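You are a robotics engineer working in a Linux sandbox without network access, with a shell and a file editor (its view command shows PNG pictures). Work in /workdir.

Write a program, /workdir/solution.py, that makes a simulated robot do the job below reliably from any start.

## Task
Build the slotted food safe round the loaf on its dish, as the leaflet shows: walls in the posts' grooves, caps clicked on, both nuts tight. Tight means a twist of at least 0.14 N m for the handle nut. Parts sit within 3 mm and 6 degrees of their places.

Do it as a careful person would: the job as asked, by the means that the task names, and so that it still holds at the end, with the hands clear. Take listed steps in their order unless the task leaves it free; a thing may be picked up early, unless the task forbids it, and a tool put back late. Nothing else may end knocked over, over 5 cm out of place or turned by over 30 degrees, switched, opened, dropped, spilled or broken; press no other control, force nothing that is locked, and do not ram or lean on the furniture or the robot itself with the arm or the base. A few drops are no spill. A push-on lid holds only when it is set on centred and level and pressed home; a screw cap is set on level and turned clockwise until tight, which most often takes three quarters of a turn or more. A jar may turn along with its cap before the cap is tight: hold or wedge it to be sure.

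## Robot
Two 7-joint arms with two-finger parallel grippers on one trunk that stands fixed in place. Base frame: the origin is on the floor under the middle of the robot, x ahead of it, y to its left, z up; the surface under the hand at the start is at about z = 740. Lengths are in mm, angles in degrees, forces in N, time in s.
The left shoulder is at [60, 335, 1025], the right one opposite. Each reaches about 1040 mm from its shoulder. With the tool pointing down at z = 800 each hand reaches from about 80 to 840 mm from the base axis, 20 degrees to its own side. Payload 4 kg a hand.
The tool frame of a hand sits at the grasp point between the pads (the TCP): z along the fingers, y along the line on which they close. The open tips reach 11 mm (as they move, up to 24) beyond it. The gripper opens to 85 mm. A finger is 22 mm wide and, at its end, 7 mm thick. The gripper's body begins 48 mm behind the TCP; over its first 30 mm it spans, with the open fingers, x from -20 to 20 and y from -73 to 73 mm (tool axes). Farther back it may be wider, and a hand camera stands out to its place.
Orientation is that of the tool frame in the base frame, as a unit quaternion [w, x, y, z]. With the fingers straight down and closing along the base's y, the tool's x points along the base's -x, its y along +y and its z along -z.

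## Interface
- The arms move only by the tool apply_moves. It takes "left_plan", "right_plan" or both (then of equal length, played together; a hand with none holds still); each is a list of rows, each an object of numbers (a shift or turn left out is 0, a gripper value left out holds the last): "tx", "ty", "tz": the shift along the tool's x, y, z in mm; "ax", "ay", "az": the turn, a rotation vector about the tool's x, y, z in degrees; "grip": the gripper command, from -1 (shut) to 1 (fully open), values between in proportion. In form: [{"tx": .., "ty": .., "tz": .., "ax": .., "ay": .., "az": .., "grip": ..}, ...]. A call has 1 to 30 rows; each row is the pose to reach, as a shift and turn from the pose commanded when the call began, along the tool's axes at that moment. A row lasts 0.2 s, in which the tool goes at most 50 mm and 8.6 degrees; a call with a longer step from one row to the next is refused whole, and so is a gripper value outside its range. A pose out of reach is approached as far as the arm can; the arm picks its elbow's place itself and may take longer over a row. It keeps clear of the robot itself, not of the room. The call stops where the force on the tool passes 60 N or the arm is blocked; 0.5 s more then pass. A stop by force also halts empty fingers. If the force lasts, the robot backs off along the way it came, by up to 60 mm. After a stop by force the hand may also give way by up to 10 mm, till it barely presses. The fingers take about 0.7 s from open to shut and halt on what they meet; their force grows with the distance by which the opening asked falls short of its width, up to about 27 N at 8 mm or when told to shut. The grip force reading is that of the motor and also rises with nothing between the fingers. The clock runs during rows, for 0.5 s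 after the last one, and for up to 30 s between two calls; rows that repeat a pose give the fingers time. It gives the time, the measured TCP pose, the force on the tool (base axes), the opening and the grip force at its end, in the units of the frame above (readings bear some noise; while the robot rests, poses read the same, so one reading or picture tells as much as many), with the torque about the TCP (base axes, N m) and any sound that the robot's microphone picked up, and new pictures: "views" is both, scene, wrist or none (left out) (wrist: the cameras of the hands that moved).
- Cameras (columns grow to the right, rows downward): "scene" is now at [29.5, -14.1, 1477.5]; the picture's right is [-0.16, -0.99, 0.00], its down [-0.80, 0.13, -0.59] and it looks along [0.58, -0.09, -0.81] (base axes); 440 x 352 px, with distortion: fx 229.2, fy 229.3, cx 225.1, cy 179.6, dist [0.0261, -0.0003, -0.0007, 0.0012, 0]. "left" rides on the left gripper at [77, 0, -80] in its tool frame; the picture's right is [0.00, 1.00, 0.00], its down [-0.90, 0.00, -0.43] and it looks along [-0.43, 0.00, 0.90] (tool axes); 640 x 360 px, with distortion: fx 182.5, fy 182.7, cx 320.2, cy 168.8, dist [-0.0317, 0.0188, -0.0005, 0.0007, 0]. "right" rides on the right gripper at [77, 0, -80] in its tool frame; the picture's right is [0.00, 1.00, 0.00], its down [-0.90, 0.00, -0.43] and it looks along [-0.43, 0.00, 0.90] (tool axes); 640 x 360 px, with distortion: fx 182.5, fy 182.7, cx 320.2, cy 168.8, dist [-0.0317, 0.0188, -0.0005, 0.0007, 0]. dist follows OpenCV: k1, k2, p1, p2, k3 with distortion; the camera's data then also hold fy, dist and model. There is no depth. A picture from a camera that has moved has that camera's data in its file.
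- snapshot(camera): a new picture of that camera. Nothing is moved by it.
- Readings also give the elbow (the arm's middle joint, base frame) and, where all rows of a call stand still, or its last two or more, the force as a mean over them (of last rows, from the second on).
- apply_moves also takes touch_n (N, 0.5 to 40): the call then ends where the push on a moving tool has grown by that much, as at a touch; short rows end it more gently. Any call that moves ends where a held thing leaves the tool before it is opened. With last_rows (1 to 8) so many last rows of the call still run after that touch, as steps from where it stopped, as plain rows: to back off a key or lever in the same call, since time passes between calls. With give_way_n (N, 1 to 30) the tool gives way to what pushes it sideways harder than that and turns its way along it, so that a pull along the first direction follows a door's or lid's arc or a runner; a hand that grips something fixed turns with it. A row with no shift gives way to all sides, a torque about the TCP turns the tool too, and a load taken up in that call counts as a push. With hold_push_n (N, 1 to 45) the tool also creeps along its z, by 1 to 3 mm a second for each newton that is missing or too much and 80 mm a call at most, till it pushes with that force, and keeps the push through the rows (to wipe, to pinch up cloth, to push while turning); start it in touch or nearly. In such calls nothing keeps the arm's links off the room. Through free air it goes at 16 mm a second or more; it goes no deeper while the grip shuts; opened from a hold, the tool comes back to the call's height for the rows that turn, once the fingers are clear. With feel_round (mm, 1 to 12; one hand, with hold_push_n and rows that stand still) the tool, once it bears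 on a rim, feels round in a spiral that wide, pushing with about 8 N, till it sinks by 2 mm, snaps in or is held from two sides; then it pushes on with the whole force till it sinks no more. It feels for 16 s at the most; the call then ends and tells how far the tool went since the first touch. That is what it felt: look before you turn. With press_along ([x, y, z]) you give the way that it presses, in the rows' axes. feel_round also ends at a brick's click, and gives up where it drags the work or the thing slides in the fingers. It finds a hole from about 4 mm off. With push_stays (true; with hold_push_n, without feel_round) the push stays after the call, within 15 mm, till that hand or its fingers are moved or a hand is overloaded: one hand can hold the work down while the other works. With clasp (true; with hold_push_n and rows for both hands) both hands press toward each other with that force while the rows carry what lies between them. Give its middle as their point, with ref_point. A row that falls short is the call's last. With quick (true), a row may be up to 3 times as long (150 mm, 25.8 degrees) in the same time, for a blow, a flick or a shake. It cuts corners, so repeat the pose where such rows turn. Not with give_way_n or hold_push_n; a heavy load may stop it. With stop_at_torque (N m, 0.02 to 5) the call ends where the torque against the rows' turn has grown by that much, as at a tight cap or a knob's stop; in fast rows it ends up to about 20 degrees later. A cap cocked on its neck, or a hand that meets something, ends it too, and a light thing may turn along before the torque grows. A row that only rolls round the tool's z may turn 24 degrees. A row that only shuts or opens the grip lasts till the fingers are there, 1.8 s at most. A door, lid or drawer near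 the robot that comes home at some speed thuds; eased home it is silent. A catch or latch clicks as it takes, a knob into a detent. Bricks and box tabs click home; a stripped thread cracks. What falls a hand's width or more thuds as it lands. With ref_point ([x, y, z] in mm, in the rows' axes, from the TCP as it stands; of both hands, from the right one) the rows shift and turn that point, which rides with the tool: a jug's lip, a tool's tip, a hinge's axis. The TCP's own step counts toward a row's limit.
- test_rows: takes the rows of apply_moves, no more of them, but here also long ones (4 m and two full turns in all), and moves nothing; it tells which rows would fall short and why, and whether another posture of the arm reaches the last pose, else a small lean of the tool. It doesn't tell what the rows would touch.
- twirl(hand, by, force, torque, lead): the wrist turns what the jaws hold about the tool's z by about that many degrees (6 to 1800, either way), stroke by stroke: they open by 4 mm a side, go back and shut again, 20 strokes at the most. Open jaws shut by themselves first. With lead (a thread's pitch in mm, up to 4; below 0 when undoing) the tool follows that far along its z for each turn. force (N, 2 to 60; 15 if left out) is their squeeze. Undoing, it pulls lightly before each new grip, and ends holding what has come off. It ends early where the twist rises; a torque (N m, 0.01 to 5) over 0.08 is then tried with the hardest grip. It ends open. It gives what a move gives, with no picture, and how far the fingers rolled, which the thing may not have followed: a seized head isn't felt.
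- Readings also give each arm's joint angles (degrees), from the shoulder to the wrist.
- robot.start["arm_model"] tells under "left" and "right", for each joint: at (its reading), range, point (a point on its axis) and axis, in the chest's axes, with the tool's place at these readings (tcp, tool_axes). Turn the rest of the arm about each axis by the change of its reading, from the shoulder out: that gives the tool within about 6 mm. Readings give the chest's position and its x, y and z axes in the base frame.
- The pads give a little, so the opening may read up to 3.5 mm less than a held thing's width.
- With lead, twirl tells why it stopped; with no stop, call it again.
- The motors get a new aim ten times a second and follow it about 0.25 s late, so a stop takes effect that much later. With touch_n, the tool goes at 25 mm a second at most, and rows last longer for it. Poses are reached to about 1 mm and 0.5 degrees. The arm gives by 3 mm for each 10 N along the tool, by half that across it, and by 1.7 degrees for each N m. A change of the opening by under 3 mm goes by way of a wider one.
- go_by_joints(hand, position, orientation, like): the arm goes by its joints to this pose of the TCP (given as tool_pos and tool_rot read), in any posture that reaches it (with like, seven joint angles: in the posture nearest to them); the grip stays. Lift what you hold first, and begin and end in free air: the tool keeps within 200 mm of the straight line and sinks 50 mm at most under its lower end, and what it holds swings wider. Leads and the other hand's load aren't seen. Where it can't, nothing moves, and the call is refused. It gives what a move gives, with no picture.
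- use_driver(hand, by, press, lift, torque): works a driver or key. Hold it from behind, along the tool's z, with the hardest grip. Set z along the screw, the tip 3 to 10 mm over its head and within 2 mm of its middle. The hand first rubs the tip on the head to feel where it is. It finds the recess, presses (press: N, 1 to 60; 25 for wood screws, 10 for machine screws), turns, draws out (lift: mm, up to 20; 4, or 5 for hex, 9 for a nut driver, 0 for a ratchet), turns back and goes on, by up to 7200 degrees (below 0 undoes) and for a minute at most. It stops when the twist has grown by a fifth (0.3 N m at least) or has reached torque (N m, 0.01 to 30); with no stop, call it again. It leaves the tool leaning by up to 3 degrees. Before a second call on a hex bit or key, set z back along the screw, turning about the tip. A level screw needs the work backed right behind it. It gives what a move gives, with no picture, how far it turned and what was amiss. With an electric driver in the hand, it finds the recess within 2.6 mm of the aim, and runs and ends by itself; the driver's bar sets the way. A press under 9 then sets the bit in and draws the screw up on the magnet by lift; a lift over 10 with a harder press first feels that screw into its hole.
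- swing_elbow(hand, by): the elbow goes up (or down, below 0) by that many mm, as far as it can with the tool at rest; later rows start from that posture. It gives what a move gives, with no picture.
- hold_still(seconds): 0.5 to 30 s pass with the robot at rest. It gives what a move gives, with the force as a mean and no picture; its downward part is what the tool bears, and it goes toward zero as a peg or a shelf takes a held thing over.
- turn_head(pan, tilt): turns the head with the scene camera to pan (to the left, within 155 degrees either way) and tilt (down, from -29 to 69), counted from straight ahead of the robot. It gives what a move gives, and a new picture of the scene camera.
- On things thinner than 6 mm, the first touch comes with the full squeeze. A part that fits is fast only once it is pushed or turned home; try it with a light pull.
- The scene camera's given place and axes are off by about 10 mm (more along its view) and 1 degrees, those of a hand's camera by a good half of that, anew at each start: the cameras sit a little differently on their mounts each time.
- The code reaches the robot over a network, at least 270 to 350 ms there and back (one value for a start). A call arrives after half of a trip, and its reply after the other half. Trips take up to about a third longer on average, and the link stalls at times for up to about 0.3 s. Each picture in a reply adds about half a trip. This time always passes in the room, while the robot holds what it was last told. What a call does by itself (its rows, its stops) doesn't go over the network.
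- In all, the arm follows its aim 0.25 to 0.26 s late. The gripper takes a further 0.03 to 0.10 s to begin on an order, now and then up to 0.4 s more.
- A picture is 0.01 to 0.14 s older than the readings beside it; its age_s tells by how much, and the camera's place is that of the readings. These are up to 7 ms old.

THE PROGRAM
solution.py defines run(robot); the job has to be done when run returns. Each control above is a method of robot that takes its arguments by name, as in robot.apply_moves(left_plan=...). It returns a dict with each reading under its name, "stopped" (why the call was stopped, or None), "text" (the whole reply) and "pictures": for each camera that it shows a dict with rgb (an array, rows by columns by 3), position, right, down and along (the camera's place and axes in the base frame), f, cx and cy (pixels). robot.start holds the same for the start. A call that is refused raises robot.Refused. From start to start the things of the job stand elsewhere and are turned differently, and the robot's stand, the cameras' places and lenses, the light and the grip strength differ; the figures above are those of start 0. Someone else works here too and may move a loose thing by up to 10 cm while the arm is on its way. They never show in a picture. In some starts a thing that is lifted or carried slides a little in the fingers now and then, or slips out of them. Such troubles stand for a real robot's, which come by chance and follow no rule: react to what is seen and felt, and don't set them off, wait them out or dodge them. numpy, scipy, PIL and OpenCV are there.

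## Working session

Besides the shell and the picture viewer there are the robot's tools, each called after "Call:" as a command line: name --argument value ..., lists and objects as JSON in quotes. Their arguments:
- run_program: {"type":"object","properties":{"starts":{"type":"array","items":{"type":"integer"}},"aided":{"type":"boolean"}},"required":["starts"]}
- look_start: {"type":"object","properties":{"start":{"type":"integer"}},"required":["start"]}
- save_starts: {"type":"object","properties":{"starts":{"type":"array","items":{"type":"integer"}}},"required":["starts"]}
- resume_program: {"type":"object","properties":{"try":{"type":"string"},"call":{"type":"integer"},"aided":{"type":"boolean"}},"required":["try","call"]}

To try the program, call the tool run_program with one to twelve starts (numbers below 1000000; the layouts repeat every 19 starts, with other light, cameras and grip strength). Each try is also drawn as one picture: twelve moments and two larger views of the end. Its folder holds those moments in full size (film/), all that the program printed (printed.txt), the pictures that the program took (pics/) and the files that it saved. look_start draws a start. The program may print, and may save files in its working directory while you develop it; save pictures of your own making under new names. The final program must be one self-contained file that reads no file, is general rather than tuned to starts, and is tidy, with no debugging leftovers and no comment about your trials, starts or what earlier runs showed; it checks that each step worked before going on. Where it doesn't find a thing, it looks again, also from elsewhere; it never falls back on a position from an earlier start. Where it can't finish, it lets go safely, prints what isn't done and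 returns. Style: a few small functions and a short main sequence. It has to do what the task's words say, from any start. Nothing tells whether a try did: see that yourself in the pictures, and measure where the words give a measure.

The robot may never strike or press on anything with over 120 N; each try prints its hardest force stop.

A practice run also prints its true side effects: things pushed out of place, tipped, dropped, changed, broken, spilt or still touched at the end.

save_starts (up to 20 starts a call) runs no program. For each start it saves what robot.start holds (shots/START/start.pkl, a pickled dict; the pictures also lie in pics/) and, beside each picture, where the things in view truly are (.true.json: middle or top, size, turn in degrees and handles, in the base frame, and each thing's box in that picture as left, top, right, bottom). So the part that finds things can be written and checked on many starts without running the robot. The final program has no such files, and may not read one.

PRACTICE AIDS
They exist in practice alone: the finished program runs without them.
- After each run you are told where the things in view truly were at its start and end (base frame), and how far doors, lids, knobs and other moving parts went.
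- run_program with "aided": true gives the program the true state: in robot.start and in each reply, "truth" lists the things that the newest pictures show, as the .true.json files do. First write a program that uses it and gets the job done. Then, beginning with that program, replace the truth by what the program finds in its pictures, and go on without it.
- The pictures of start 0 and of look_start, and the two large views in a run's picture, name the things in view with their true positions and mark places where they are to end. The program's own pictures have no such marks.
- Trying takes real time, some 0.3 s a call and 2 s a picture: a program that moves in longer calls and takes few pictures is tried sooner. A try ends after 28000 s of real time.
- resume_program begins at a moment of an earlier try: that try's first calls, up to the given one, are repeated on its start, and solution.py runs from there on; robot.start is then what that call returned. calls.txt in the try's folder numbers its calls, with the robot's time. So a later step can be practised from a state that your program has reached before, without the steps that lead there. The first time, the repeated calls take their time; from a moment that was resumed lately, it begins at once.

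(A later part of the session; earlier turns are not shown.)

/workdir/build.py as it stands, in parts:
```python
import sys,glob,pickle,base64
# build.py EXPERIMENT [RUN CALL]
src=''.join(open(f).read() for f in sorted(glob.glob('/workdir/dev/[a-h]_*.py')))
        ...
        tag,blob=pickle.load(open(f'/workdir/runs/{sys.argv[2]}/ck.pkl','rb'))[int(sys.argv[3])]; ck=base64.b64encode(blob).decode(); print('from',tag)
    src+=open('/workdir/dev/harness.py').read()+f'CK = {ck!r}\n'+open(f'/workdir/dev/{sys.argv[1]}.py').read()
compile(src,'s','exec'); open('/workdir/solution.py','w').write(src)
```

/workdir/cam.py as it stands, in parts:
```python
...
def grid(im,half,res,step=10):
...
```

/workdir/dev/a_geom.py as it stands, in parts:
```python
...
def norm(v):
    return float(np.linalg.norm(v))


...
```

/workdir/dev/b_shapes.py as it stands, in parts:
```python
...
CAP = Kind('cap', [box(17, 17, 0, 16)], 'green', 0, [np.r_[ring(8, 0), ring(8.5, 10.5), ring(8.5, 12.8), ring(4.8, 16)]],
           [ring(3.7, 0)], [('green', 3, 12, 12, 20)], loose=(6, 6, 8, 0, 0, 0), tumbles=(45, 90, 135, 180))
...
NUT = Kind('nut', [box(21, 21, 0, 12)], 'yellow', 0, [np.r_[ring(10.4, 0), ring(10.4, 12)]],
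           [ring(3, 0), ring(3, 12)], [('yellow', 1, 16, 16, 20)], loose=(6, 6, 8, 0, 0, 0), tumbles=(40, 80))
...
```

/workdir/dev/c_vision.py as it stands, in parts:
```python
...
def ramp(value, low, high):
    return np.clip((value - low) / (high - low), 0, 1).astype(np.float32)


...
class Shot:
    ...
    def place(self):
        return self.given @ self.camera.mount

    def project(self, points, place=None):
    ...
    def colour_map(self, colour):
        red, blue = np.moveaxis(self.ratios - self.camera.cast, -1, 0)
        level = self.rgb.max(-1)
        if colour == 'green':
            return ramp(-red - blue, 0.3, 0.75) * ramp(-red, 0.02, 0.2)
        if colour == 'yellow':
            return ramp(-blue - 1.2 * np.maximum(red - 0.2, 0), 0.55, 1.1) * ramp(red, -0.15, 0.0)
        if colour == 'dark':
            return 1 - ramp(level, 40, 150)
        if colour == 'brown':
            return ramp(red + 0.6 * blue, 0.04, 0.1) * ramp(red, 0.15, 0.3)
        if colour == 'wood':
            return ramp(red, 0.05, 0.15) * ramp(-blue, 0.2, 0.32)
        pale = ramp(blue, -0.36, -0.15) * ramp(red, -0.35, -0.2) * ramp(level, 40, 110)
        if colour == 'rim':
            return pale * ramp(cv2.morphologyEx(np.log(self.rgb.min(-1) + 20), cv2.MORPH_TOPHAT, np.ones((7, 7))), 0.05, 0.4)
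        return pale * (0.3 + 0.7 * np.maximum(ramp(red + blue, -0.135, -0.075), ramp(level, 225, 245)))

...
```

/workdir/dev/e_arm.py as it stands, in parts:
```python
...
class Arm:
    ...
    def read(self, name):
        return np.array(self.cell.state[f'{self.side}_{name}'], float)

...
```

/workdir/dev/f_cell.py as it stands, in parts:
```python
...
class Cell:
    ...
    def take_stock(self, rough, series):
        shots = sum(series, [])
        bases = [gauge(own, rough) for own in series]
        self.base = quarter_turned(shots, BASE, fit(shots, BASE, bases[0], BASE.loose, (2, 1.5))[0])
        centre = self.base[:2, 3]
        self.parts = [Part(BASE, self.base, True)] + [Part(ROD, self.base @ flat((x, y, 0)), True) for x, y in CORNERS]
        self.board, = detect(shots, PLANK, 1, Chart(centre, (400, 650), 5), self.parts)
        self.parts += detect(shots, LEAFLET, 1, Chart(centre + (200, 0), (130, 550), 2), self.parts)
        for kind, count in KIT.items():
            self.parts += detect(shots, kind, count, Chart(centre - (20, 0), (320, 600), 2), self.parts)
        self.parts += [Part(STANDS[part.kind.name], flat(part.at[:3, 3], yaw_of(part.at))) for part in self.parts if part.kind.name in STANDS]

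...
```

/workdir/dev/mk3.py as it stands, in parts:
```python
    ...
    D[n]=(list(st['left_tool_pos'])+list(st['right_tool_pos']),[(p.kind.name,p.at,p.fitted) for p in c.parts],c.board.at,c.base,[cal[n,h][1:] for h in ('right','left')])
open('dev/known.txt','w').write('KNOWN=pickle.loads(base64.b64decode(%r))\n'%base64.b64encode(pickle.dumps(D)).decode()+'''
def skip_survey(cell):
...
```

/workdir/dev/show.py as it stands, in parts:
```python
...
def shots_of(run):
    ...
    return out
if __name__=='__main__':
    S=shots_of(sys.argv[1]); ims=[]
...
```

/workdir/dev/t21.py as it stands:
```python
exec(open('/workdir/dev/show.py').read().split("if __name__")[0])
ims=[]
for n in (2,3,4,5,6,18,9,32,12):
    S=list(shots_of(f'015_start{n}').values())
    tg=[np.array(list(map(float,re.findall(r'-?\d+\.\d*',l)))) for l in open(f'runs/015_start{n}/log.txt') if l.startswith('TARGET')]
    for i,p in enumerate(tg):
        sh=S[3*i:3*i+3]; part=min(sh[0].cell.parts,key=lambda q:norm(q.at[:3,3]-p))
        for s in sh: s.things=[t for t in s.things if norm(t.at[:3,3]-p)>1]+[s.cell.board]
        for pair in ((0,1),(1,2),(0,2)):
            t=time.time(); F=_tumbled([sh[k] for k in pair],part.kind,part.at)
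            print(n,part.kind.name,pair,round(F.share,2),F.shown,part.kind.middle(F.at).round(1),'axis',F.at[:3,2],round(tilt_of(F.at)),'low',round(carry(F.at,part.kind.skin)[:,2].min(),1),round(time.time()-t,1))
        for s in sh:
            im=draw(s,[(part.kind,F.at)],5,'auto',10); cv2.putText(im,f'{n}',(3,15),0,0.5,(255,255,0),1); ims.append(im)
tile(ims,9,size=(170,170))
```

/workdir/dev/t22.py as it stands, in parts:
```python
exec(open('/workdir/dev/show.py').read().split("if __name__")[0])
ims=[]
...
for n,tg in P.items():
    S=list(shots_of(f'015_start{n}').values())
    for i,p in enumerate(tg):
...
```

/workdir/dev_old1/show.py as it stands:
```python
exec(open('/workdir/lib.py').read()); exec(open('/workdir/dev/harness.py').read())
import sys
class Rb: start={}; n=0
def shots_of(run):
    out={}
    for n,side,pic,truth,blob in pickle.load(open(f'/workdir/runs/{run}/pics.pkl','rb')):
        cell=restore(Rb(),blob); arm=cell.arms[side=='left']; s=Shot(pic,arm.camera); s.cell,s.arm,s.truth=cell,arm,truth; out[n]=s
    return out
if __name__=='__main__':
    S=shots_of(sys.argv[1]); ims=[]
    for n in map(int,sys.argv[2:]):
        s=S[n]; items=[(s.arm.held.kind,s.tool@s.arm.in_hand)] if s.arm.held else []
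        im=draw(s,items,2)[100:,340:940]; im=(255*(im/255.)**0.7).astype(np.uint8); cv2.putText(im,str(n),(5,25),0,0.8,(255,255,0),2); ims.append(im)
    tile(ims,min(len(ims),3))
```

```bash
cd /workdir && python3 - <<'E'
s=open('dev/x3.py').read(); k=open('dev/known.txt').read()
open('dev/x3.py','w').write(s[s.index('T3={'):])
b=open('build.py').read()
b=b.replace("""+open(f'/workdir/dev/{sys.argv[1]}.py').read()""","""
    x=open(f'/workdir/dev/{sys.argv[1]}.py').read()
    src+=(open('/workdir/dev/known.txt').read() if 'skip_survey' in x else '')+x""")
open('build.py','w').write(b)
E
cat build.py; cat lib.py | cut -c1-220; ls runs | tail -30; ls v | head -30; ls runs/014_start14 runs/014_start14/* | head -50
```

```text
import sys,glob,pickle,base64
# build.py EXPERIMENT [RUN CALL]
src=''.join(open(f).read() for f in sorted(glob.glob('/workdir/dev/[a-h]_*.py')))
if sys.argv[1]!='final':
    ck=None
    if len(sys.argv)>2:
        tag,blob=pickle.load(open(f'/workdir/runs/{sys.argv[2]}/ck.pkl','rb'))[int(sys.argv[3])]; ck=base64.b64encode(blob).decode(); print('from',tag)
    src+=open('/workdir/dev/harness.py').read()+f'CK = {ck!r}\n'
    x=open(f'/workdir/dev/{sys.argv[1]}.py').read()
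    src+=(open('/workdir/dev/known.txt').read() if 'skip_survey' in x else '')+x
compile(src,'s','exec'); open('/workdir/solution.py','w').write(src)
import pickle,glob
exec(''.join(open(f).read() for f in sorted(glob.glob('/workdir/dev/[a-h]_*.py'))))
np.set_printoptions(precision=2, suppress=True, linewidth=160)
def load(f,cam):
    pic,st,tr=pickle.load(open(f+'.pkl','rb')); s=Shot(pic,cam); h='right' if f.split('/')[-1][0]=='r' else 'left'
    s.opening=st[h+'_opening']
    return s
def vec(T): return np.r_[T[:3,3],turn_of(T)]
def draw(shot,items,scale=3,box=None,pad=25):
    im=cv2.resize(shot.rgb.astype(np.uint8)[...,::-1],None,fx=scale,fy=scale,interpolation=cv2.INTER_CUBIC); U=[]
    for kind,T in items:
        for c in list(kind.pieces)+list(kind.holes):
            for u in outline(shot,c,T)[1]:
                U.append(u); cv2.circle(im,tuple(np.round((u+.5)*scale-.5).astype(int)),1,(255,0,255),-1)
    if box=='auto' and U:
        U=np.array(U); lo=np.maximum(U.min(0)-pad,0).astype(int)*scale; hi=(U.max(0)+pad).astype(int)*scale
        im=im[lo[1]:hi[1],lo[0]:hi[0]]
    return np.ascontiguousarray(im[::-1,::-1])
def tile(ims,cols,fn='/workdir/v/a.png',size=None):
    if size: ims=[cv2.resize(i,None,fx=min(size[0]/i.shape[1],size[1]/i.shape[0]),fy=min(size[0]/i.shape[1],size[1]/i.shape[0]),interpolation=cv2.INTER_AREA) for i in ims]
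    h=max(i.shape[0] for i in ims); w=max(i.shape[1] for i in ims)
    ims=[cv2.copyMakeBorder(i,0,h-i.shape[0],0,w-i.shape[1],0) for i in ims]
    while len(ims)%cols: ims.append(np.zeros_like(ims[0]))
    cv2.imwrite(fn,np.vstack([np.hstack(ims[i:i+cols]) for i in range(0,len(ims),cols)]))
def survey(n):
    c,pics=pickle.load(open(f'/workdir/data/{n}.pkl','rb'))
    cams={'left':Camera(),'right':Camera()}
    return c,{s:[Shot(p,cams[s]) for h,p,st in pics if h==s] for s in cams},cams
def bgr(s): return np.ascontiguousarray(s.rgb.astype(np.uint8)[::-1,::-1,::-1])
def calibrated(n):
    c,S,cams=survey(n); cal=pickle.load(open('/workdir/data/cal.pk','rb'))
    for h in cams: T,cams[h].mount,cams[h].cast=cal[n,h]
    return T,S['right']+S['left']
import os
ALL=sorted(int(f[:-4]) for f in os.listdir('/workdir/data') if f[:-4].isdigit())
K={k.name:k for k in [BASE,LEAFLET,PLANK,*KIT]}
def dets(n,name): return [(K[a],b) for a,b in pickle.load(open(f'/workdir/data/det{n}.pk','rb')) if a==name]
def crop(s,p,r,size):
    u=s.project(np.array([p],float))[0]; k=size/(2*r*182/norm(s.place[:3,3]-p))
    M=np.array([[-k,0,size/2+k*u[0]],[0,-k,size/2+k*u[1]]]); return cv2.warpAffine(np.ascontiguousarray(s.rgb.astype(np.uint8)[...,::-1]),M,(size,size),flags=cv2.INTER_CUBIC)
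008_start2
008_start3
008_start5
008_start6
008_start8
008_start9
009_start2
009_start32
009_start42
010_start12
010_start14
010_start15
010_start16
010_start17
010_start18
010_start7
010_start9
011_start10
012_start10
013_start10
014_start14
015_start12
015_start18
015_start2
015_start3
015_start32
015_start4
015_start5
015_start6
015_start9
a.png
b.png
runs/014_start14/calls.txt
runs/014_start14/ck.pkl
runs/014_start14/film.png
runs/014_start14/log.txt
runs/014_start14/printed.txt
runs/014_start14/solution.py

runs/014_start14:
calls.txt
ck.pkl
film.png
log.txt
printed.txt
solution.py
```

View /workdir/start0/pics/000_scene.png

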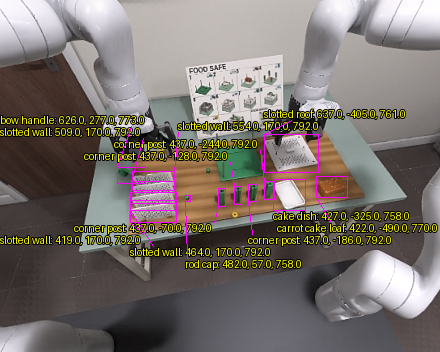

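```bash
cd /workdir && cat > dev/t23.py <<'E'
exec(open('/workdir/dev/show.py').read().split("if __name__")[0])
import matplotlib; matplotlib.use('Agg'); import matplotlib.pyplot as plt
P={2:[(730,280,748,CAP),(302,-158,746,NUT)],3:[(258.5,217.5,746,NUT)],9:[(209.5,-104.2,746,NUT)],32:[(421.4,384.9,746,NUT),(579.8,361.7,756,NUT)],12:[(492.3,25.6,756,NUT),(323,290.4,756,NUT)],6:[(477.5,402.4,748,CAP),(610,385,750,NUT)],5:[(260,-77,750,NUT)],4:[(211.5,175,750,NUT)],18:[(214,-88,750,NUT)]}
fig,ax=plt.subplots(1,2,figsize=(12,6))
for n,tg in P.items():
    S=list(shots_of(f'015_start{n}').values())
    for i,(x,y,z,k) in enumerate(tg):
        for s in S[3*i:3*i+3]:
            p=np.array([x,y,z]); u=s.project(p[None])[0]; d=norm(s.place[:3,3]-p); yy,xx=np.mgrid[:360,:640]; rr=np.hypot(xx-u[0],yy-u[1])*d/182
            r=s.ratios-s.camera.cast; lv=s.rgb.max(-1)
            a=r[(rr<7)&(lv>50)]; b=r[(rr>20)&(rr<45)&(lv>60)][::7]
            ax[0].plot(*b.T,'k,',alpha=.3); ax[0].plot(*a.T,',',color='orange' if k is NUT else 'g')
            ax[1].plot(*b.T,'k,',alpha=.3); ax[1].plot(*a.T,'.',ms=1,color='orange' if k is NUT else 'g')
ax[0].set_xlim(-1.2,.9); ax[0].set_ylim(-2,.4); ax[1].set_xlim(-.5,.5); ax[1].set_ylim(-.9,.2); ax[0].grid(); ax[1].grid()
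plt.tight_layout(); plt.savefig('v/a.png',dpi=80)
E
python3 dev/t23.py
```

```text
Traceback (most recent call last):
  File "/workdir/dev/t23.py", line 2, in <module>
    import matplotlib; matplotlib.use('Agg'); import matplotlib.pyplot as plt
    ^^^^^^^^^^^^^^^^^
ModuleNotFoundError: No module named 'matplotlib'
```

```bash
cd /workdir && cat > dev/t23.py <<'E'
exec(open('/workdir/dev/show.py').read().split("if __name__")[0])
P={2:[(730,280,748,CAP),(302,-158,746,NUT)],3:[(258.5,217.5,746,NUT)],9:[(209.5,-104.2,746,NUT)],32:[(421.4,384.9,746,NUT),(579.8,361.7,756,NUT)],12:[(492.3,25.6,756,NUT),(323,290.4,756,NUT)],6:[(477.5,402.4,748,CAP),(610,385,750,NUT)],5:[(260,-77,750,NUT)],4:[(211.5,175,750,NUT)],18:[(214,-88,750,NUT)]}
im=np.full((660,600,3),255,np.uint8)
px=lambda r:(np.clip((r[...,0]+1.0)*330,0,599).astype(int),np.clip((0.3-r[...,1])*330,0,659).astype(int))
for v in np.arange(-1.6,1,.2):
    x,y=px(np.array([v,v])); im[:,x]=200; im[y]=200; cv2.putText(im,f'{v:.1f}',(int(x),12),0,.35,(0,0,0)); cv2.putText(im,f'{v:.1f}',(0,int(y)),0,.35,(0,0,0))
A=[]
for n,tg in P.items():
    S=list(shots_of(f'015_start{n}').values())
    for i,(x,y,z,k) in enumerate(tg):
        for s in S[3*i:3*i+3]:
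            p=np.array([x,y,z]); u=s.project(p[None])[0]; d=norm(s.place[:3,3]-p); yy,xx=np.mgrid[:360,:640]; rr=np.hypot(xx-u[0],yy-u[1])*d/182
            r=s.ratios-s.camera.cast; lv=s.rgb.max(-1)
            a=r[(rr<7)&(lv>50)]; b=r[(rr>20)&(rr<65)&(lv>60)][::3]
            x,y=px(b); im[y,x]=0; A.append((a,(0,140,255) if k is NUT else (0,200,0)))
for a,c in A: x,y=px(a); im[y,x]=c
cv2.imwrite('v/a.png',im)
E
python3 dev/t23.py
```

```text
Traceback (most recent call last):
  File "/workdir/dev/t23.py", line 12, in <module>
    p=np.array([x,y,z]); u=s.project(p[None])[0]; d=norm(s.place[:3,3]-p); yy,xx=np.mgrid[:360,:640]; rr=np.hypot(xx-u[0],yy-u[1])*d/182
ValueError: setting an array element with a sequence. The requested array has an inhomogeneous shape after 1 dimensions. The detected shape was (3,) + inhomogeneous part.
```

View /workdir/v/a.png

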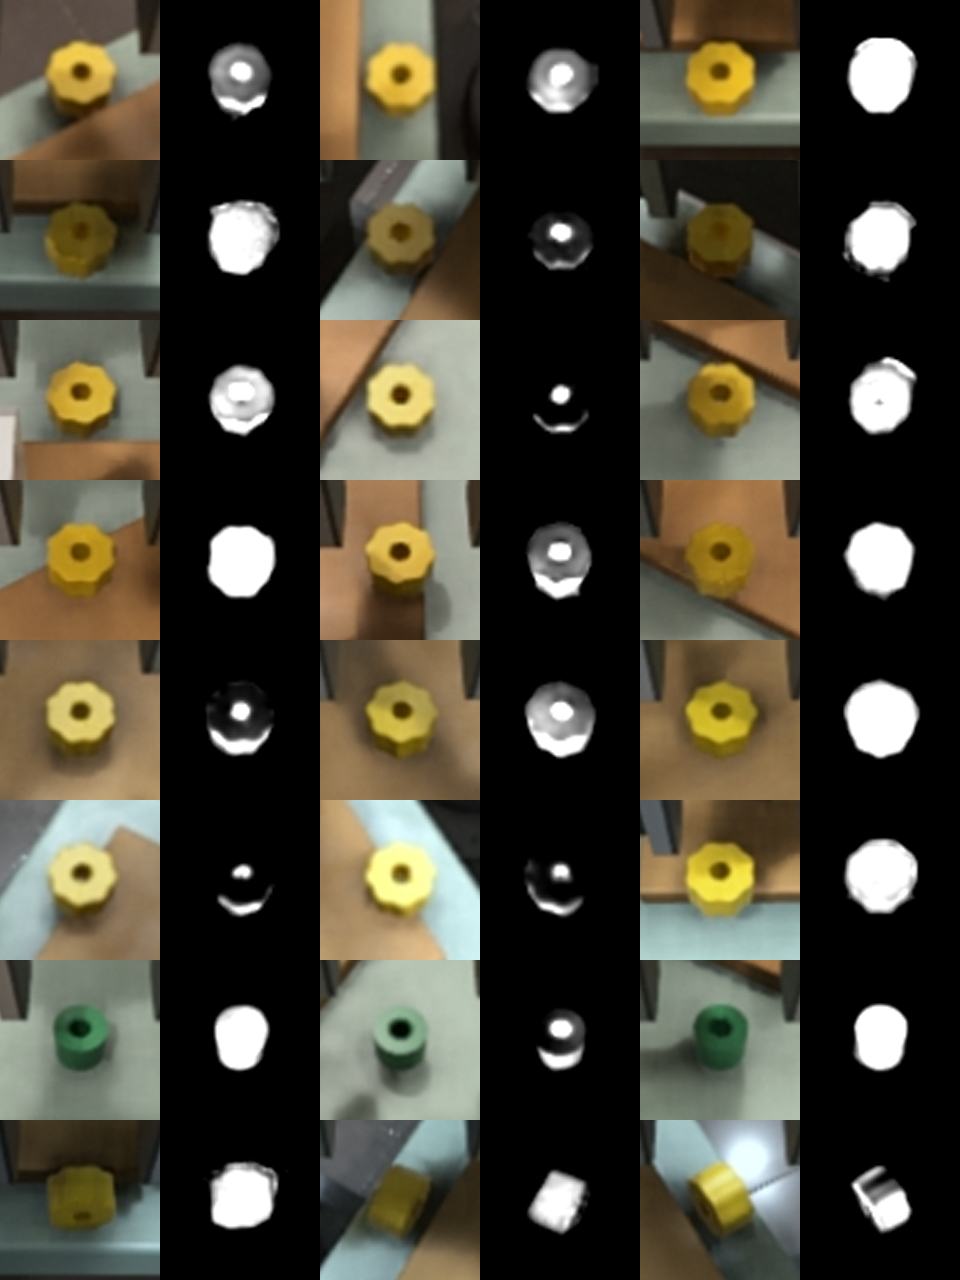

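```bash
cd /workdir && sed -i 's/x,y=px(b); im\[y,x\]=0/X,Y=px(b); im[Y,X]=0/' dev/t23.py && python3 dev/t23.py
```

```text
(no output)
```

View /workdir/v/a.png

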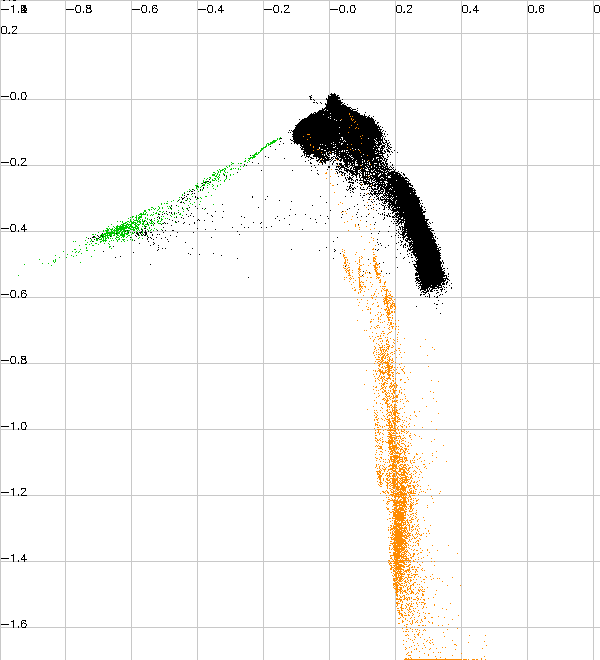

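```bash
cd /workdir && python3 - <<'E'
s=open('dev/c_vision.py').read()
s=s.replace("return ramp(-blue - 1.2 * np.maximum(red - 0.2, 0), 0.55, 1.1) * ramp(red, -0.15, 0.0)",
"return ramp(-blue - 2 * red, 0.08, 0.3) * (ramp(-blue, 0.3, 0.5) * 0.6 + ramp(-blue, 0.55, 1.1) * 0.4) * ramp(red, -0.1, 0.02)")
open('dev/c_vision.py','w').write(s)
s=open('dev/f_cell.py').read()
s=s.replace("(2, 1.5))[0])","(2, 1.5)).at)")
open('dev/f_cell.py','w').write(s)
E
python3 dev/t21.py; cat dev/t11.py | cut -c1-260; cat dev/mk3.py | cut -c1-200; ls shots | tr '\n' ' '
```

```text
2 cap (0, 1) 0.87 105 [730.3 279.6 748. ] axis [ 0.  0. -1.] 180 low 740.0 1.2
2 cap (1, 2) 0.82 104 [730.5 279.8 748. ] axis [ 0.  0. -1.] 180 low 740.0 1.2
2 cap (0, 2) 0.9 105 [730.5 279.8 747.7] axis [ 0.01 -0.01 -1.  ] 180 low 739.7 1.3
2 nut (0, 1) 0.94 102 [ 310.1 -156.2  746. ] axis [-0.    0.01  1.  ] 0 low 739.9 0.9
2 nut (1, 2) 0.93 98 [ 310.1 -156.3  745.9] axis [0. 0. 1.] 0 low 739.9 0.8
2 nut (0, 2) 0.92 106 [ 310.2 -156.2  746. ] axis [0. 0. 1.] 0 low 740.0 0.8
3 nut (0, 1) 0.86 93 [258.4 217.6 745.7] axis [0. 0. 1.] 0 low 739.7 0.8
3 nut (1, 2) 0.85 104 [258.6 217.5 745.9] axis [0. 0. 1.] 0 low 739.9 0.8
3 nut (0, 2) 0.93 103 [258.6 217.4 746.2] axis [0. 0. 1.] 0 low 740.2 0.8
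4 nut (0, 1) 0.87 114 [211.5 174.9 750.4] axis [-0.53 -0.04  0.85] 32 low 739.9 0.8
4 nut (1, 2) 0.96 115 [211.5 175.  750.8] axis [-0.54 -0.03  0.84] 33 low 740.1 0.8
4 nut (0, 2) 0.97 101 [211.7 175.  750.8] axis [-0.56 -0.04  0.83] 34 low 740.0 0.8
5 nut (0, 1) 0.96 94 [260.2 -77.4 750.2] axis [-1.   -0.05 -0.  ] 90 low 739.8 0.8
5 nut (1, 2) 0.97 77 [259.9 -77.3 749.7] axis [ 1.    0.04 -0.02] 91 low 739.2 0.8
5 nut (0, 2) 0.98 95 [260.1 -77.3 750.3] axis [1.   0.05 0.01] 89 low 739.9 0.7
6 cap (0, 1) 0.67 106 [477.5 402.4 747.9] axis [ 0.  0. -1.] 180 low 739.9 1.1
6 cap (1, 2) 0.66 105 [477.5 402.4 748.2] axis [ 0.  0. -1.] 180 low 740.2 1.0
6 cap (0, 2) 0.91 111 [477.6 402.3 748. ] axis [ 0.  0. -1.] 180 low 740.0 1.1
6 nut (0, 1) 0.86 103 [610.1 385.1 749.9] axis [ 0.04  1.   -0.03] 91 low 739.3 0.8
6 nut (1, 2) 0.91 92 [609.9 385.  750. ] axis [ 0.04  1.   -0.03] 92 low 739.4 0.9
6 nut (0, 2) 0.86 107 [609.9 384.8 750.1] axis [0.06 1.   0.01] 89 low 739.7 0.9
18 nut (0, 1) 0.94 109 [214.3 -88.8 750.9] axis [-0.59  0.07  0.8 ] 37 low 739.9 0.9
18 nut (1, 2) 0.92 96 [214.4 -88.4 751.1] axis [-0.64  0.01  0.77] 40 low 739.9 0.8
18 nut (0, 2) 0.92 104 [214.4 -88.3 751.3] axis [-0.62 -0.03  0.78] 39 low 740.1 0.8
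9 nut (0, 1) 0.77 102 [ 209.4 -104.2  745.9] axis [0. 0. 1.] 0 low 739.9 0.8
9 nut (1, 2) 0.76 94 [ 209.5 -104.1  745.9] axis [0. 0. 1.] 0 low 739.9 0.8
9 nut (0, 2) 0.87 97 [ 209.5 -104.2  745.7] axis [0. 0. 1.] 0 low 739.7 0.8
32 nut (0, 1) 0.81 96 [421.5 385.  745.6] axis [0. 0. 1.] 0 low 739.6 0.9
32 nut (1, 2) 0.84 98 [421.5 384.8 745.3] axis [0. 0. 1.] 0 low 739.3 0.8
32 nut (0, 2) 0.98 102 [421.4 384.9 745.7] axis [0. 0. 1.] 0 low 739.7 0.8
32 nut (0, 1) 0.87 111 [579.7 361.6 755.8] axis [0. 0. 1.] 0 low 749.8 0.8
32 nut (1, 2) 0.88 110 [579.9 361.7 756. ] axis [0. 0. 1.] 0 low 750.0 0.8
32 nut (0, 2) 0.91 111 [579.8 361.7 755.8] axis [0. 0. 1.] 0 low 749.8 0.7
12 nut (0, 1) 0.73 109 [492.3  25.7 756.2] axis [0. 0. 1.] 0 low 750.2 0.7
12 nut (1, 2) 0.79 112 [492.1  25.5 755.9] axis [0. 0. 1.] 0 low 749.9 0.7
12 nut (0, 2) 0.74 109 [492.2  25.7 755.9] axis [-0.01 -0.02  1.  ] 1 low 749.7 0.7
12 nut (0, 1) 0.46 91 [323.5 290.4 755.5] axis [ 0.64 -0.43  0.64] 50 low 743.7 0.7
12 nut (1, 2) 0.8 101 [323.  290.4 756.2] axis [0. 0. 1.] 0 low 750.2 0.7
12 nut (0, 2) 0.72 103 [323.3 290.4 755.7] axis [0. 0. 1.] 0 low 749.7 0.7
exec(open('/workdir/dev/t8.py').read().split("if __name__")[0])
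import time,sys
NAMES={'wall':'slotted wall','post':'corner post','roof':'slotted roof','dish':'cake dish','loaf':'carrot cake loaf','handle':'bow handle','cap':'rod cap'}
err={}; cal={}
for n in map(int,sys.argv[1:]) if sys.argv[1:] else ALL:
    c,S,cams=survey(n); t=time.time(); tr=truth(n)
    st=pickle.load(open(f'shots/{n}/start.pkl','rb'))
    B=rough_base([Shot(p,Camera()) for p in st['pictures'].values()]); B0=B
    for h in ('right','left'):
        T=gauge(S[h],B); cal[n,h]=(T,cams[h].mount,cams[h].cast)
    shots=S['right']+S['left']
    T=quarter_turned(shots,BASE,T)
    print(n,vec(T)[[0,1,5]],end=' ')
    ch=Chart(T[:2,3]+(-20,0),(320,600),2)
    known=[Part(BASE,T)]
    known+=detect(shots,LEAFLET,1,Chart(T[:2,3]+(200,0),(130,550),2),known)
    pl=detect(shots,PLANK,1,Chart(T[:2,3],(400,650),5),known); print(vec(inv(T)@pl[0].at)[[0,1,5]],end='')
    for kind,count in KIT.items():
        f=detect(shots,kind,count,ch,known); known+=f
        for p in f:
            mid=carry(p.at,np.array([0,0,{'roof':11}.get(kind.name,kind.size[2]/2)]))
            c=[x for x in tr if x['name']==NAMES.get(kind.name)]
            x=min(c,key=lambda x:norm(mid-x['centre'])) if c else None
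            if x and norm(mid-x['centre'])<40:
                e=np.r_[mid-x['centre'],wrap(yaw_of(p.at)-x['yaw'],kind.period) if kind.period else 0,tilt_of(p.at)-x['tilt'],p.info[:2]]
                err.setdefault(kind.name,[]).append(e)
                if np.abs(e[:5]).max()>3.5: print('\n   BAD',kind.name,e,p.info[2],end='')
            if kind.marks: d=np.sort(p.info[2]); err.setdefault('m'+kind.name,[]).append([d[-1]/(d[-2] if kind is POST else d[0])])
    print(' t',round(time.time()-t,1))
    pickle.dump([(p.kind.name,p.at) for p in known+pl],open(f'data/det{n}.pk','wb'))
if not sys.argv[1:]: pickle.dump(cal,open('data/cal.pk','wb'))
for k,e in err.items(): e=np.array(e); print(k,len(e),'mean',e.mean(0),'sd',e.std(0),'min',e.min(0))
exec(open('/workdir/dev/t12.py').read().split("if __name__")[0])
import base64
cal=pickle.load(open('data/cal.pk','rb')); D={}
for n in ALL:
    c=make(n); st=c.robot.start
    D[n]=(list(st['left_tool_pos'])+list(st['right_tool_pos']),[(p.kind.name,p.at,p.fitted) for p in c.parts],c.board.at,c.base,[cal[n,h][1:] for h in ('right','left')])
open('dev/known.txt','w').write('KNOWN=pickle.loads(base64.b64decode(%r))\n'%base64.b64encode(pickle.dumps(D)).decode()+'''
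def skip_survey(cell):
    st=cell.robot.start; key=np.r_[st['left_tool_pos'],st['right_tool_pos']]
    n=min(KNOWN,key=lambda n:norm(key-KNOWN[n][0])); _,parts,board,base,cams=KNOWN[n]; log('known',n)
    cell.parts=[Part(KINDS[a],b,c) for a,b,c in parts]; cell.board=Part(PLANK,board); cell.base=base
    for arm,(m,c) in zip(cell.arms,cams): arm.camera.mount,arm.camera.cast=m,c
    for arm in cell.arms[::-1]: arm.unwind()
    return n
''')
0 1 10 11 12 13 14 15 16 17 18 2 20 23 26 29 3 32 39 4 42 45 48 5 51 6 7 8 9 
```

```bash
cd /workdir && sed -i 's/0.55, 1.1) \* 0.4) \* ramp(red, -0.1, 0.02)/0.55, 1.1) * 0.4) * ramp(red, -0.15, 0.0)/' dev/c_vision.py; grep -n -E "nut on|MOVE (nut|handle)" runs/014_start14/log.txt | cut -c1-150; sed -e 's/  */ /g' -e 's/\[ /[/g' -e 's/ \]/]/g' runs/014_start14/log.txt | awk '/nut on/{c++; k=0} c>=1{k++; if(k<17) print}' | cut -c1-330; grep -n -B12 -A3 "left the tool" runs/013_start10/log.txt | sed -e 's/  */ /g' -e 's/ M \[[^]]*\]//' | cut -c1-250 | head -24
```

```text
382:MOVE handle left 0.04 [530.42 293.53 748.65   0.22   0.25 113.49] -> [  0.   0. 101.   0.   0. 180.] grip 0.00
402:MOVE nut left 0.78 [528.9  144.47 750.     0.     0.     0.  ] -> [ -62.    0.  107.   -0.   -0. -165.] grip 0.00
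416:== CK 260 nut on wall 1117 cpu 31
442:MOVE nut right 0.73 [347.67 160.24 750.     0.     0.     0.  ] -> [ 62.   0. 107.   0.   0. 180.] grip 0.00
457:== CK 288 nut on wall 1241 cpu 32
== CK 260 nut on wall 1117 cpu 31
#261 look left
#262 t632 apply l 3 [520.5 -7.9 890.2] F [-0.1 0.2 0.1] M [0.04 -0.03 -0.01] op 28.70 0.00 
#263 t633 apply l 1 [520.6 -7.7 889.9] F [-0.1 -0.3 0.2] M [-0.01 0.03 -0.01] op 20.40 41.60 
#264 t636 apply l 8 {'hold_push_n': 4, 'stop_at_torque': 0.17} [520.2 -8. 889.7] F [-1.7 0.8 3.6] M [-0.01 0.06 0.05] op 20.40 41.70 
STROKE 0 40.32 [-0.26 -1.11 5.66]
#265 look left
#266 t640 apply l 5 [521. -7.8 887.1] F [-0.7 0.7 0.2] M [-0.01 0.04 -0.01] op 29.40 0.00 
#267 t641 apply l 1 [520.9 -7.6 886.7] F [-0.8 -1.2 -0.4] M [0.03 0. 0.] op 21.30 41.30 
#268 t644 apply l 8 {'hold_push_n': 4, 'stop_at_torque': 0.17} [520.9 -7.6 886.3] F [-0.5 -0.4 2.9] M [0. 0.06 -0.01] op 21.30 41.80 
STROKE 1 39.96 [0.44 -0.78 2.27]
#269 t646 apply l 5 [520.2 -8.2 883.3] F [0. -0.1 0.1] M [0.03 -0.03 0.] op 29.60 0.10 
#270 t648 apply l 1 [520.4 -7.9 883.3] F [0.2 -0.3 -0.2] M [-0.04 -0.05 0.01] op 21.70 41.70 
#271 t651 apply l 8 {'hold_push_n': 4, 'stop_at_torque': 0.17} [520.5 -7.9 882.9] F [0.1 0.8 2.4] M [0.04 -0.01 -0.02] op 21.70 41.50 
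STROKE 2 40.06 [0.04 -1.08 -1.13]
#272 t653 apply l 5 [520.5 -7.8 880.7] F [-0.3 -0.4 1.] M [0.01 0. 0.03] op 29.30 0.10 
== CK 288 nut on wall 1241 cpu 32
#289 look right
#290 t693 apply r 3 [521.5 -132.5 890.1] F [0.2 0. 1.1] M [0.03 -0.02 0.04] op 28.70 0.10 
#291 t695 apply r 1 [521.6 -132.4 889.7] F [-0.5 -0.8 0.5] M [0.03 0.02 0.] op 21.80 41.50 
#292 t702 twirl r {'by': 80, 'force': 30, 'torque': 0.17, 'lead': 1.5} [520.9 -132.2 889.2] F [0.4 0.3 0.5] M [0. -0.02 -0.02] op 32.40 0.10 fingers rolled=80.0 strokes=2
 TEXT fingers rolled: 80.0 | strokes: 2
STROKE 0 39.85 [0.41 0.15 5.48]
#293 look right
#294 t705 apply r 5 [521.3 -132. 888.8] F [0.2 0.1 0.2] M [-0.01 0.01 0.01] op 28.70 0.20 
#295 t713 twirl r {'by': 80, 'force': 30, 'torque': 0.17, 'lead': 1.5} [520.9 -132.1 888.6] F [-0.1 0.5 0.2] M [0. 0. 0.] op 32.40 0.10 fingers rolled=80.0 strokes=2
 TEXT fingers rolled: 80.0 | strokes: 2
STROKE 1 40.10 [0.37 0.25 4.85]
#296 t715 apply r 5 [521.1 -132.1 889.] F [0.2 0.2 0.] M [0.03 0.01 0.] op 28.60 0.00 
#297 t722 twirl r {'by': 80, 'force': 30, 'torque': 0.17, 'lead': 1.5} [521.1 -131.7 888.5] F [-0.2 -0.2 -1.4] M [0.02 0.01 -0.05] op 31.60 0.00 fingers rolled=80.0 strokes=2
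 TEXT fingers rolled: 80.0 | strokes: 2
STROKE 2 40.10 [0.57 0.65 4.75]
88-#246 look right
89- fit cap share 0.02 shift [ 0.3 -2.29 0.07] turn [0. 0. 0.] at [ 595.44 -147.27 851.07] yaw 74.98
90-== CK 246 cap wall 204 cpu 4
91-MOVE cap left 5.36 [404.41 383.73 740. 0. 0. 0. ] -> [-75. 75. 101. 0. 0. 180.] lean 12.00
92-#247 t526 apply r 20 [ 327.8 -600.8 1030.2] F [-1. 0.3 0.1] op 30.10 0.10 
93-#248 t529 apply l 14 [404.9 387.3 813. ] F [0.6 0. 0.2] op 30.00 0.00 
94-#249 look left
95- fit cap share 0.87 shift [-0.27 -1.85 0.02] turn [0. 0. 0.] at [404.15 381.88 740.02] yaw 0.00
96-#250 t531 apply l 3 [403.8 384.9 775. ] F [0. 0.8 0.4] op 30.00 0.10 
97-#251 t533 apply l 3 {'touch_n': 6} [403.6 386. 767.9] F [0.2 0.1 0.3] op 30.00 0.10 
98-#252 t534 apply l 1 [403.7 386. 768. ] F [-0.3 0.4 0.6] op 17.10 38.80 
99-#253 t536 apply l 3 [405. 385.9 798.8] F [0.2 0.3 0.2] op 17.10 39.20 
100:#254 t540 apply l 23 [571.6 41. 923.5] F [-1.5 -1.2 -1.9] op 0.00 31.60 stopped in row 20 (left hand): the held thing left the tool; the commanded pose is now the measured one heard=thud
101-Traceback (most recent call last):
102- File "solution.py", line 897, in run
103- try: experiment(cell)
104- ~~~~~~~~~~^^^^^^
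105- File "solution.py", line 909, in experiment
106- take(cell,m); put(cell,m); ck(cell,kind.name)
107- ~~~^^^^^^^^
108- File "solution.py", line 794, in put
109- arm.travel(raised(arm.base @ move.goal @ inv(arm.in_hand), entry + 15))
110- ~~~~~~~~~~^^^^^^^^^^^^^^^^^^^^^^^^^^^^^^^^^^^^^^^^^^^^^^^^^^^^^^^^^^^^^
111- File "solution.py", line 585, in travel
```

```bash
cd /workdir && grep -E "^ +fit|^MOVE|HEIGHT" runs/014_start14/log.txt | awk '/^MOVE/{printf "\n%s:", $2} /fit/{printf " %s %s", substr($2,1,4), $4} /HEIGHT/{printf " H%s", $2}'; echo; cat dev/t12.py | cut -c1-200
```

```text
dish: dish 0.97 dish 0.96 base 0.93 H-0.09 base 0.90 dish 0.97
loaf: loaf 0.66 loaf 0.33 base 0.77 H1.36 base 0.79 loaf 0.58
post: post 0.91 post 0.87 base 0.87 H98.21 base 0.90 post 0.75
post: post 0.86 post 0.90 base 0.85 H-0.05 base 0.82 post 0.81
post: post 0.77 post 0.72 base 0.98 H98.76 base 0.96 post 0.91
post: post 0.92 post 0.67 base 0.93 H98.76 base 0.74 post 0.59
wall: wall 1.00 wall 0.95 base 0.99 H-0.12 base 0.90 wall 0.99
wall: wall 0.99 wall 0.88 base 0.98 H-0.10 base 0.98 wall 0.98
wall: wall 1.00 wall 0.92 base 0.81 H-0.01 base 0.95 wall 0.93
wall: wall 1.00 wall 1.00 base 0.86 H-0.07 base 0.92 wall 0.89
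roof: roof 1.00 roof 0.91 base 0.00 H0.04 roof 1.00 roof 1.00
cap: cap 0.94 cap 0.56 roof 0.81 H1.32 roof 0.90 cap 1.00
cap: cap 0.97 cap 0.81 roof 1.00 H1.53 roof 1.00 cap 0.98
cap: cap 1.00 cap 0.79 roof 1.00 H1.68 roof 1.00 cap 0.95
cap: cap 1.00 cap 0.82 roof 0.83 H1.53 roof 0.85 cap 1.00
handle: hand 0.80 hand 0.75 roof 0.99 H-1.75 roof 0.99 hand 0.72
nut: nut 0.70 nut 0.80 roof 0.86 H5.89 roof 0.96 nut 0.75
nut: nut 0.66 nut 0.81 roof 1.00 H5.55 roof 0.86 nut 0.85
exec(open('/workdir/lib.py').read())
import sys,time
class R: pass
def make(n):
    r=R(); r.start=pickle.load(open(f'/workdir/shots/{n}/start.pkl','rb')); cell=Cell(r)
    d=[Part(K[a],b) for a,b in pickle.load(open(f'/workdir/data/det{n}.pk','rb'))]
    cell.board=d.pop(); cell.base=d[0].at; d[0].fitted=True
    cell.parts=d+[Part(ROD, cell.base @ flat((x, y, 0)), True) for x, y in CORNERS]
    cell.parts += [Part(STANDS[part.kind.name], flat(part.at[:3, 3], yaw_of(part.at))) for part in cell.parts if part.kind.name in STANDS]
    for p in cell.parts:
        if p.kind in (CAP,NUT): p.at=flat((*p.at[:2,3],cell.ground(p.at[:3,3])))
    return cell
if __name__=='__main__':
  for n in map(int,sys.argv[1:]) if sys.argv[1:] else ALL[:-1]:
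    cell=make(n); t=time.time(); print(n,end=': ')
    for kind in PLACES:
        print(kind.name,end=' ')
        while vacant(cell,kind):
            m=Planner(cell).next_move(kind,vacant(cell,kind))
            print(f'{m.arm.side[0]}{m.cost:.1f}'+('*' if m.grip.cost else '') if m.arm else 'INF',end=' ')
            m.part.at=m.goal if m.arm else cell.base@vacant(cell,kind)[0]; m.part.fitted=True
    print(round(time.time()-t),flush=True)
```

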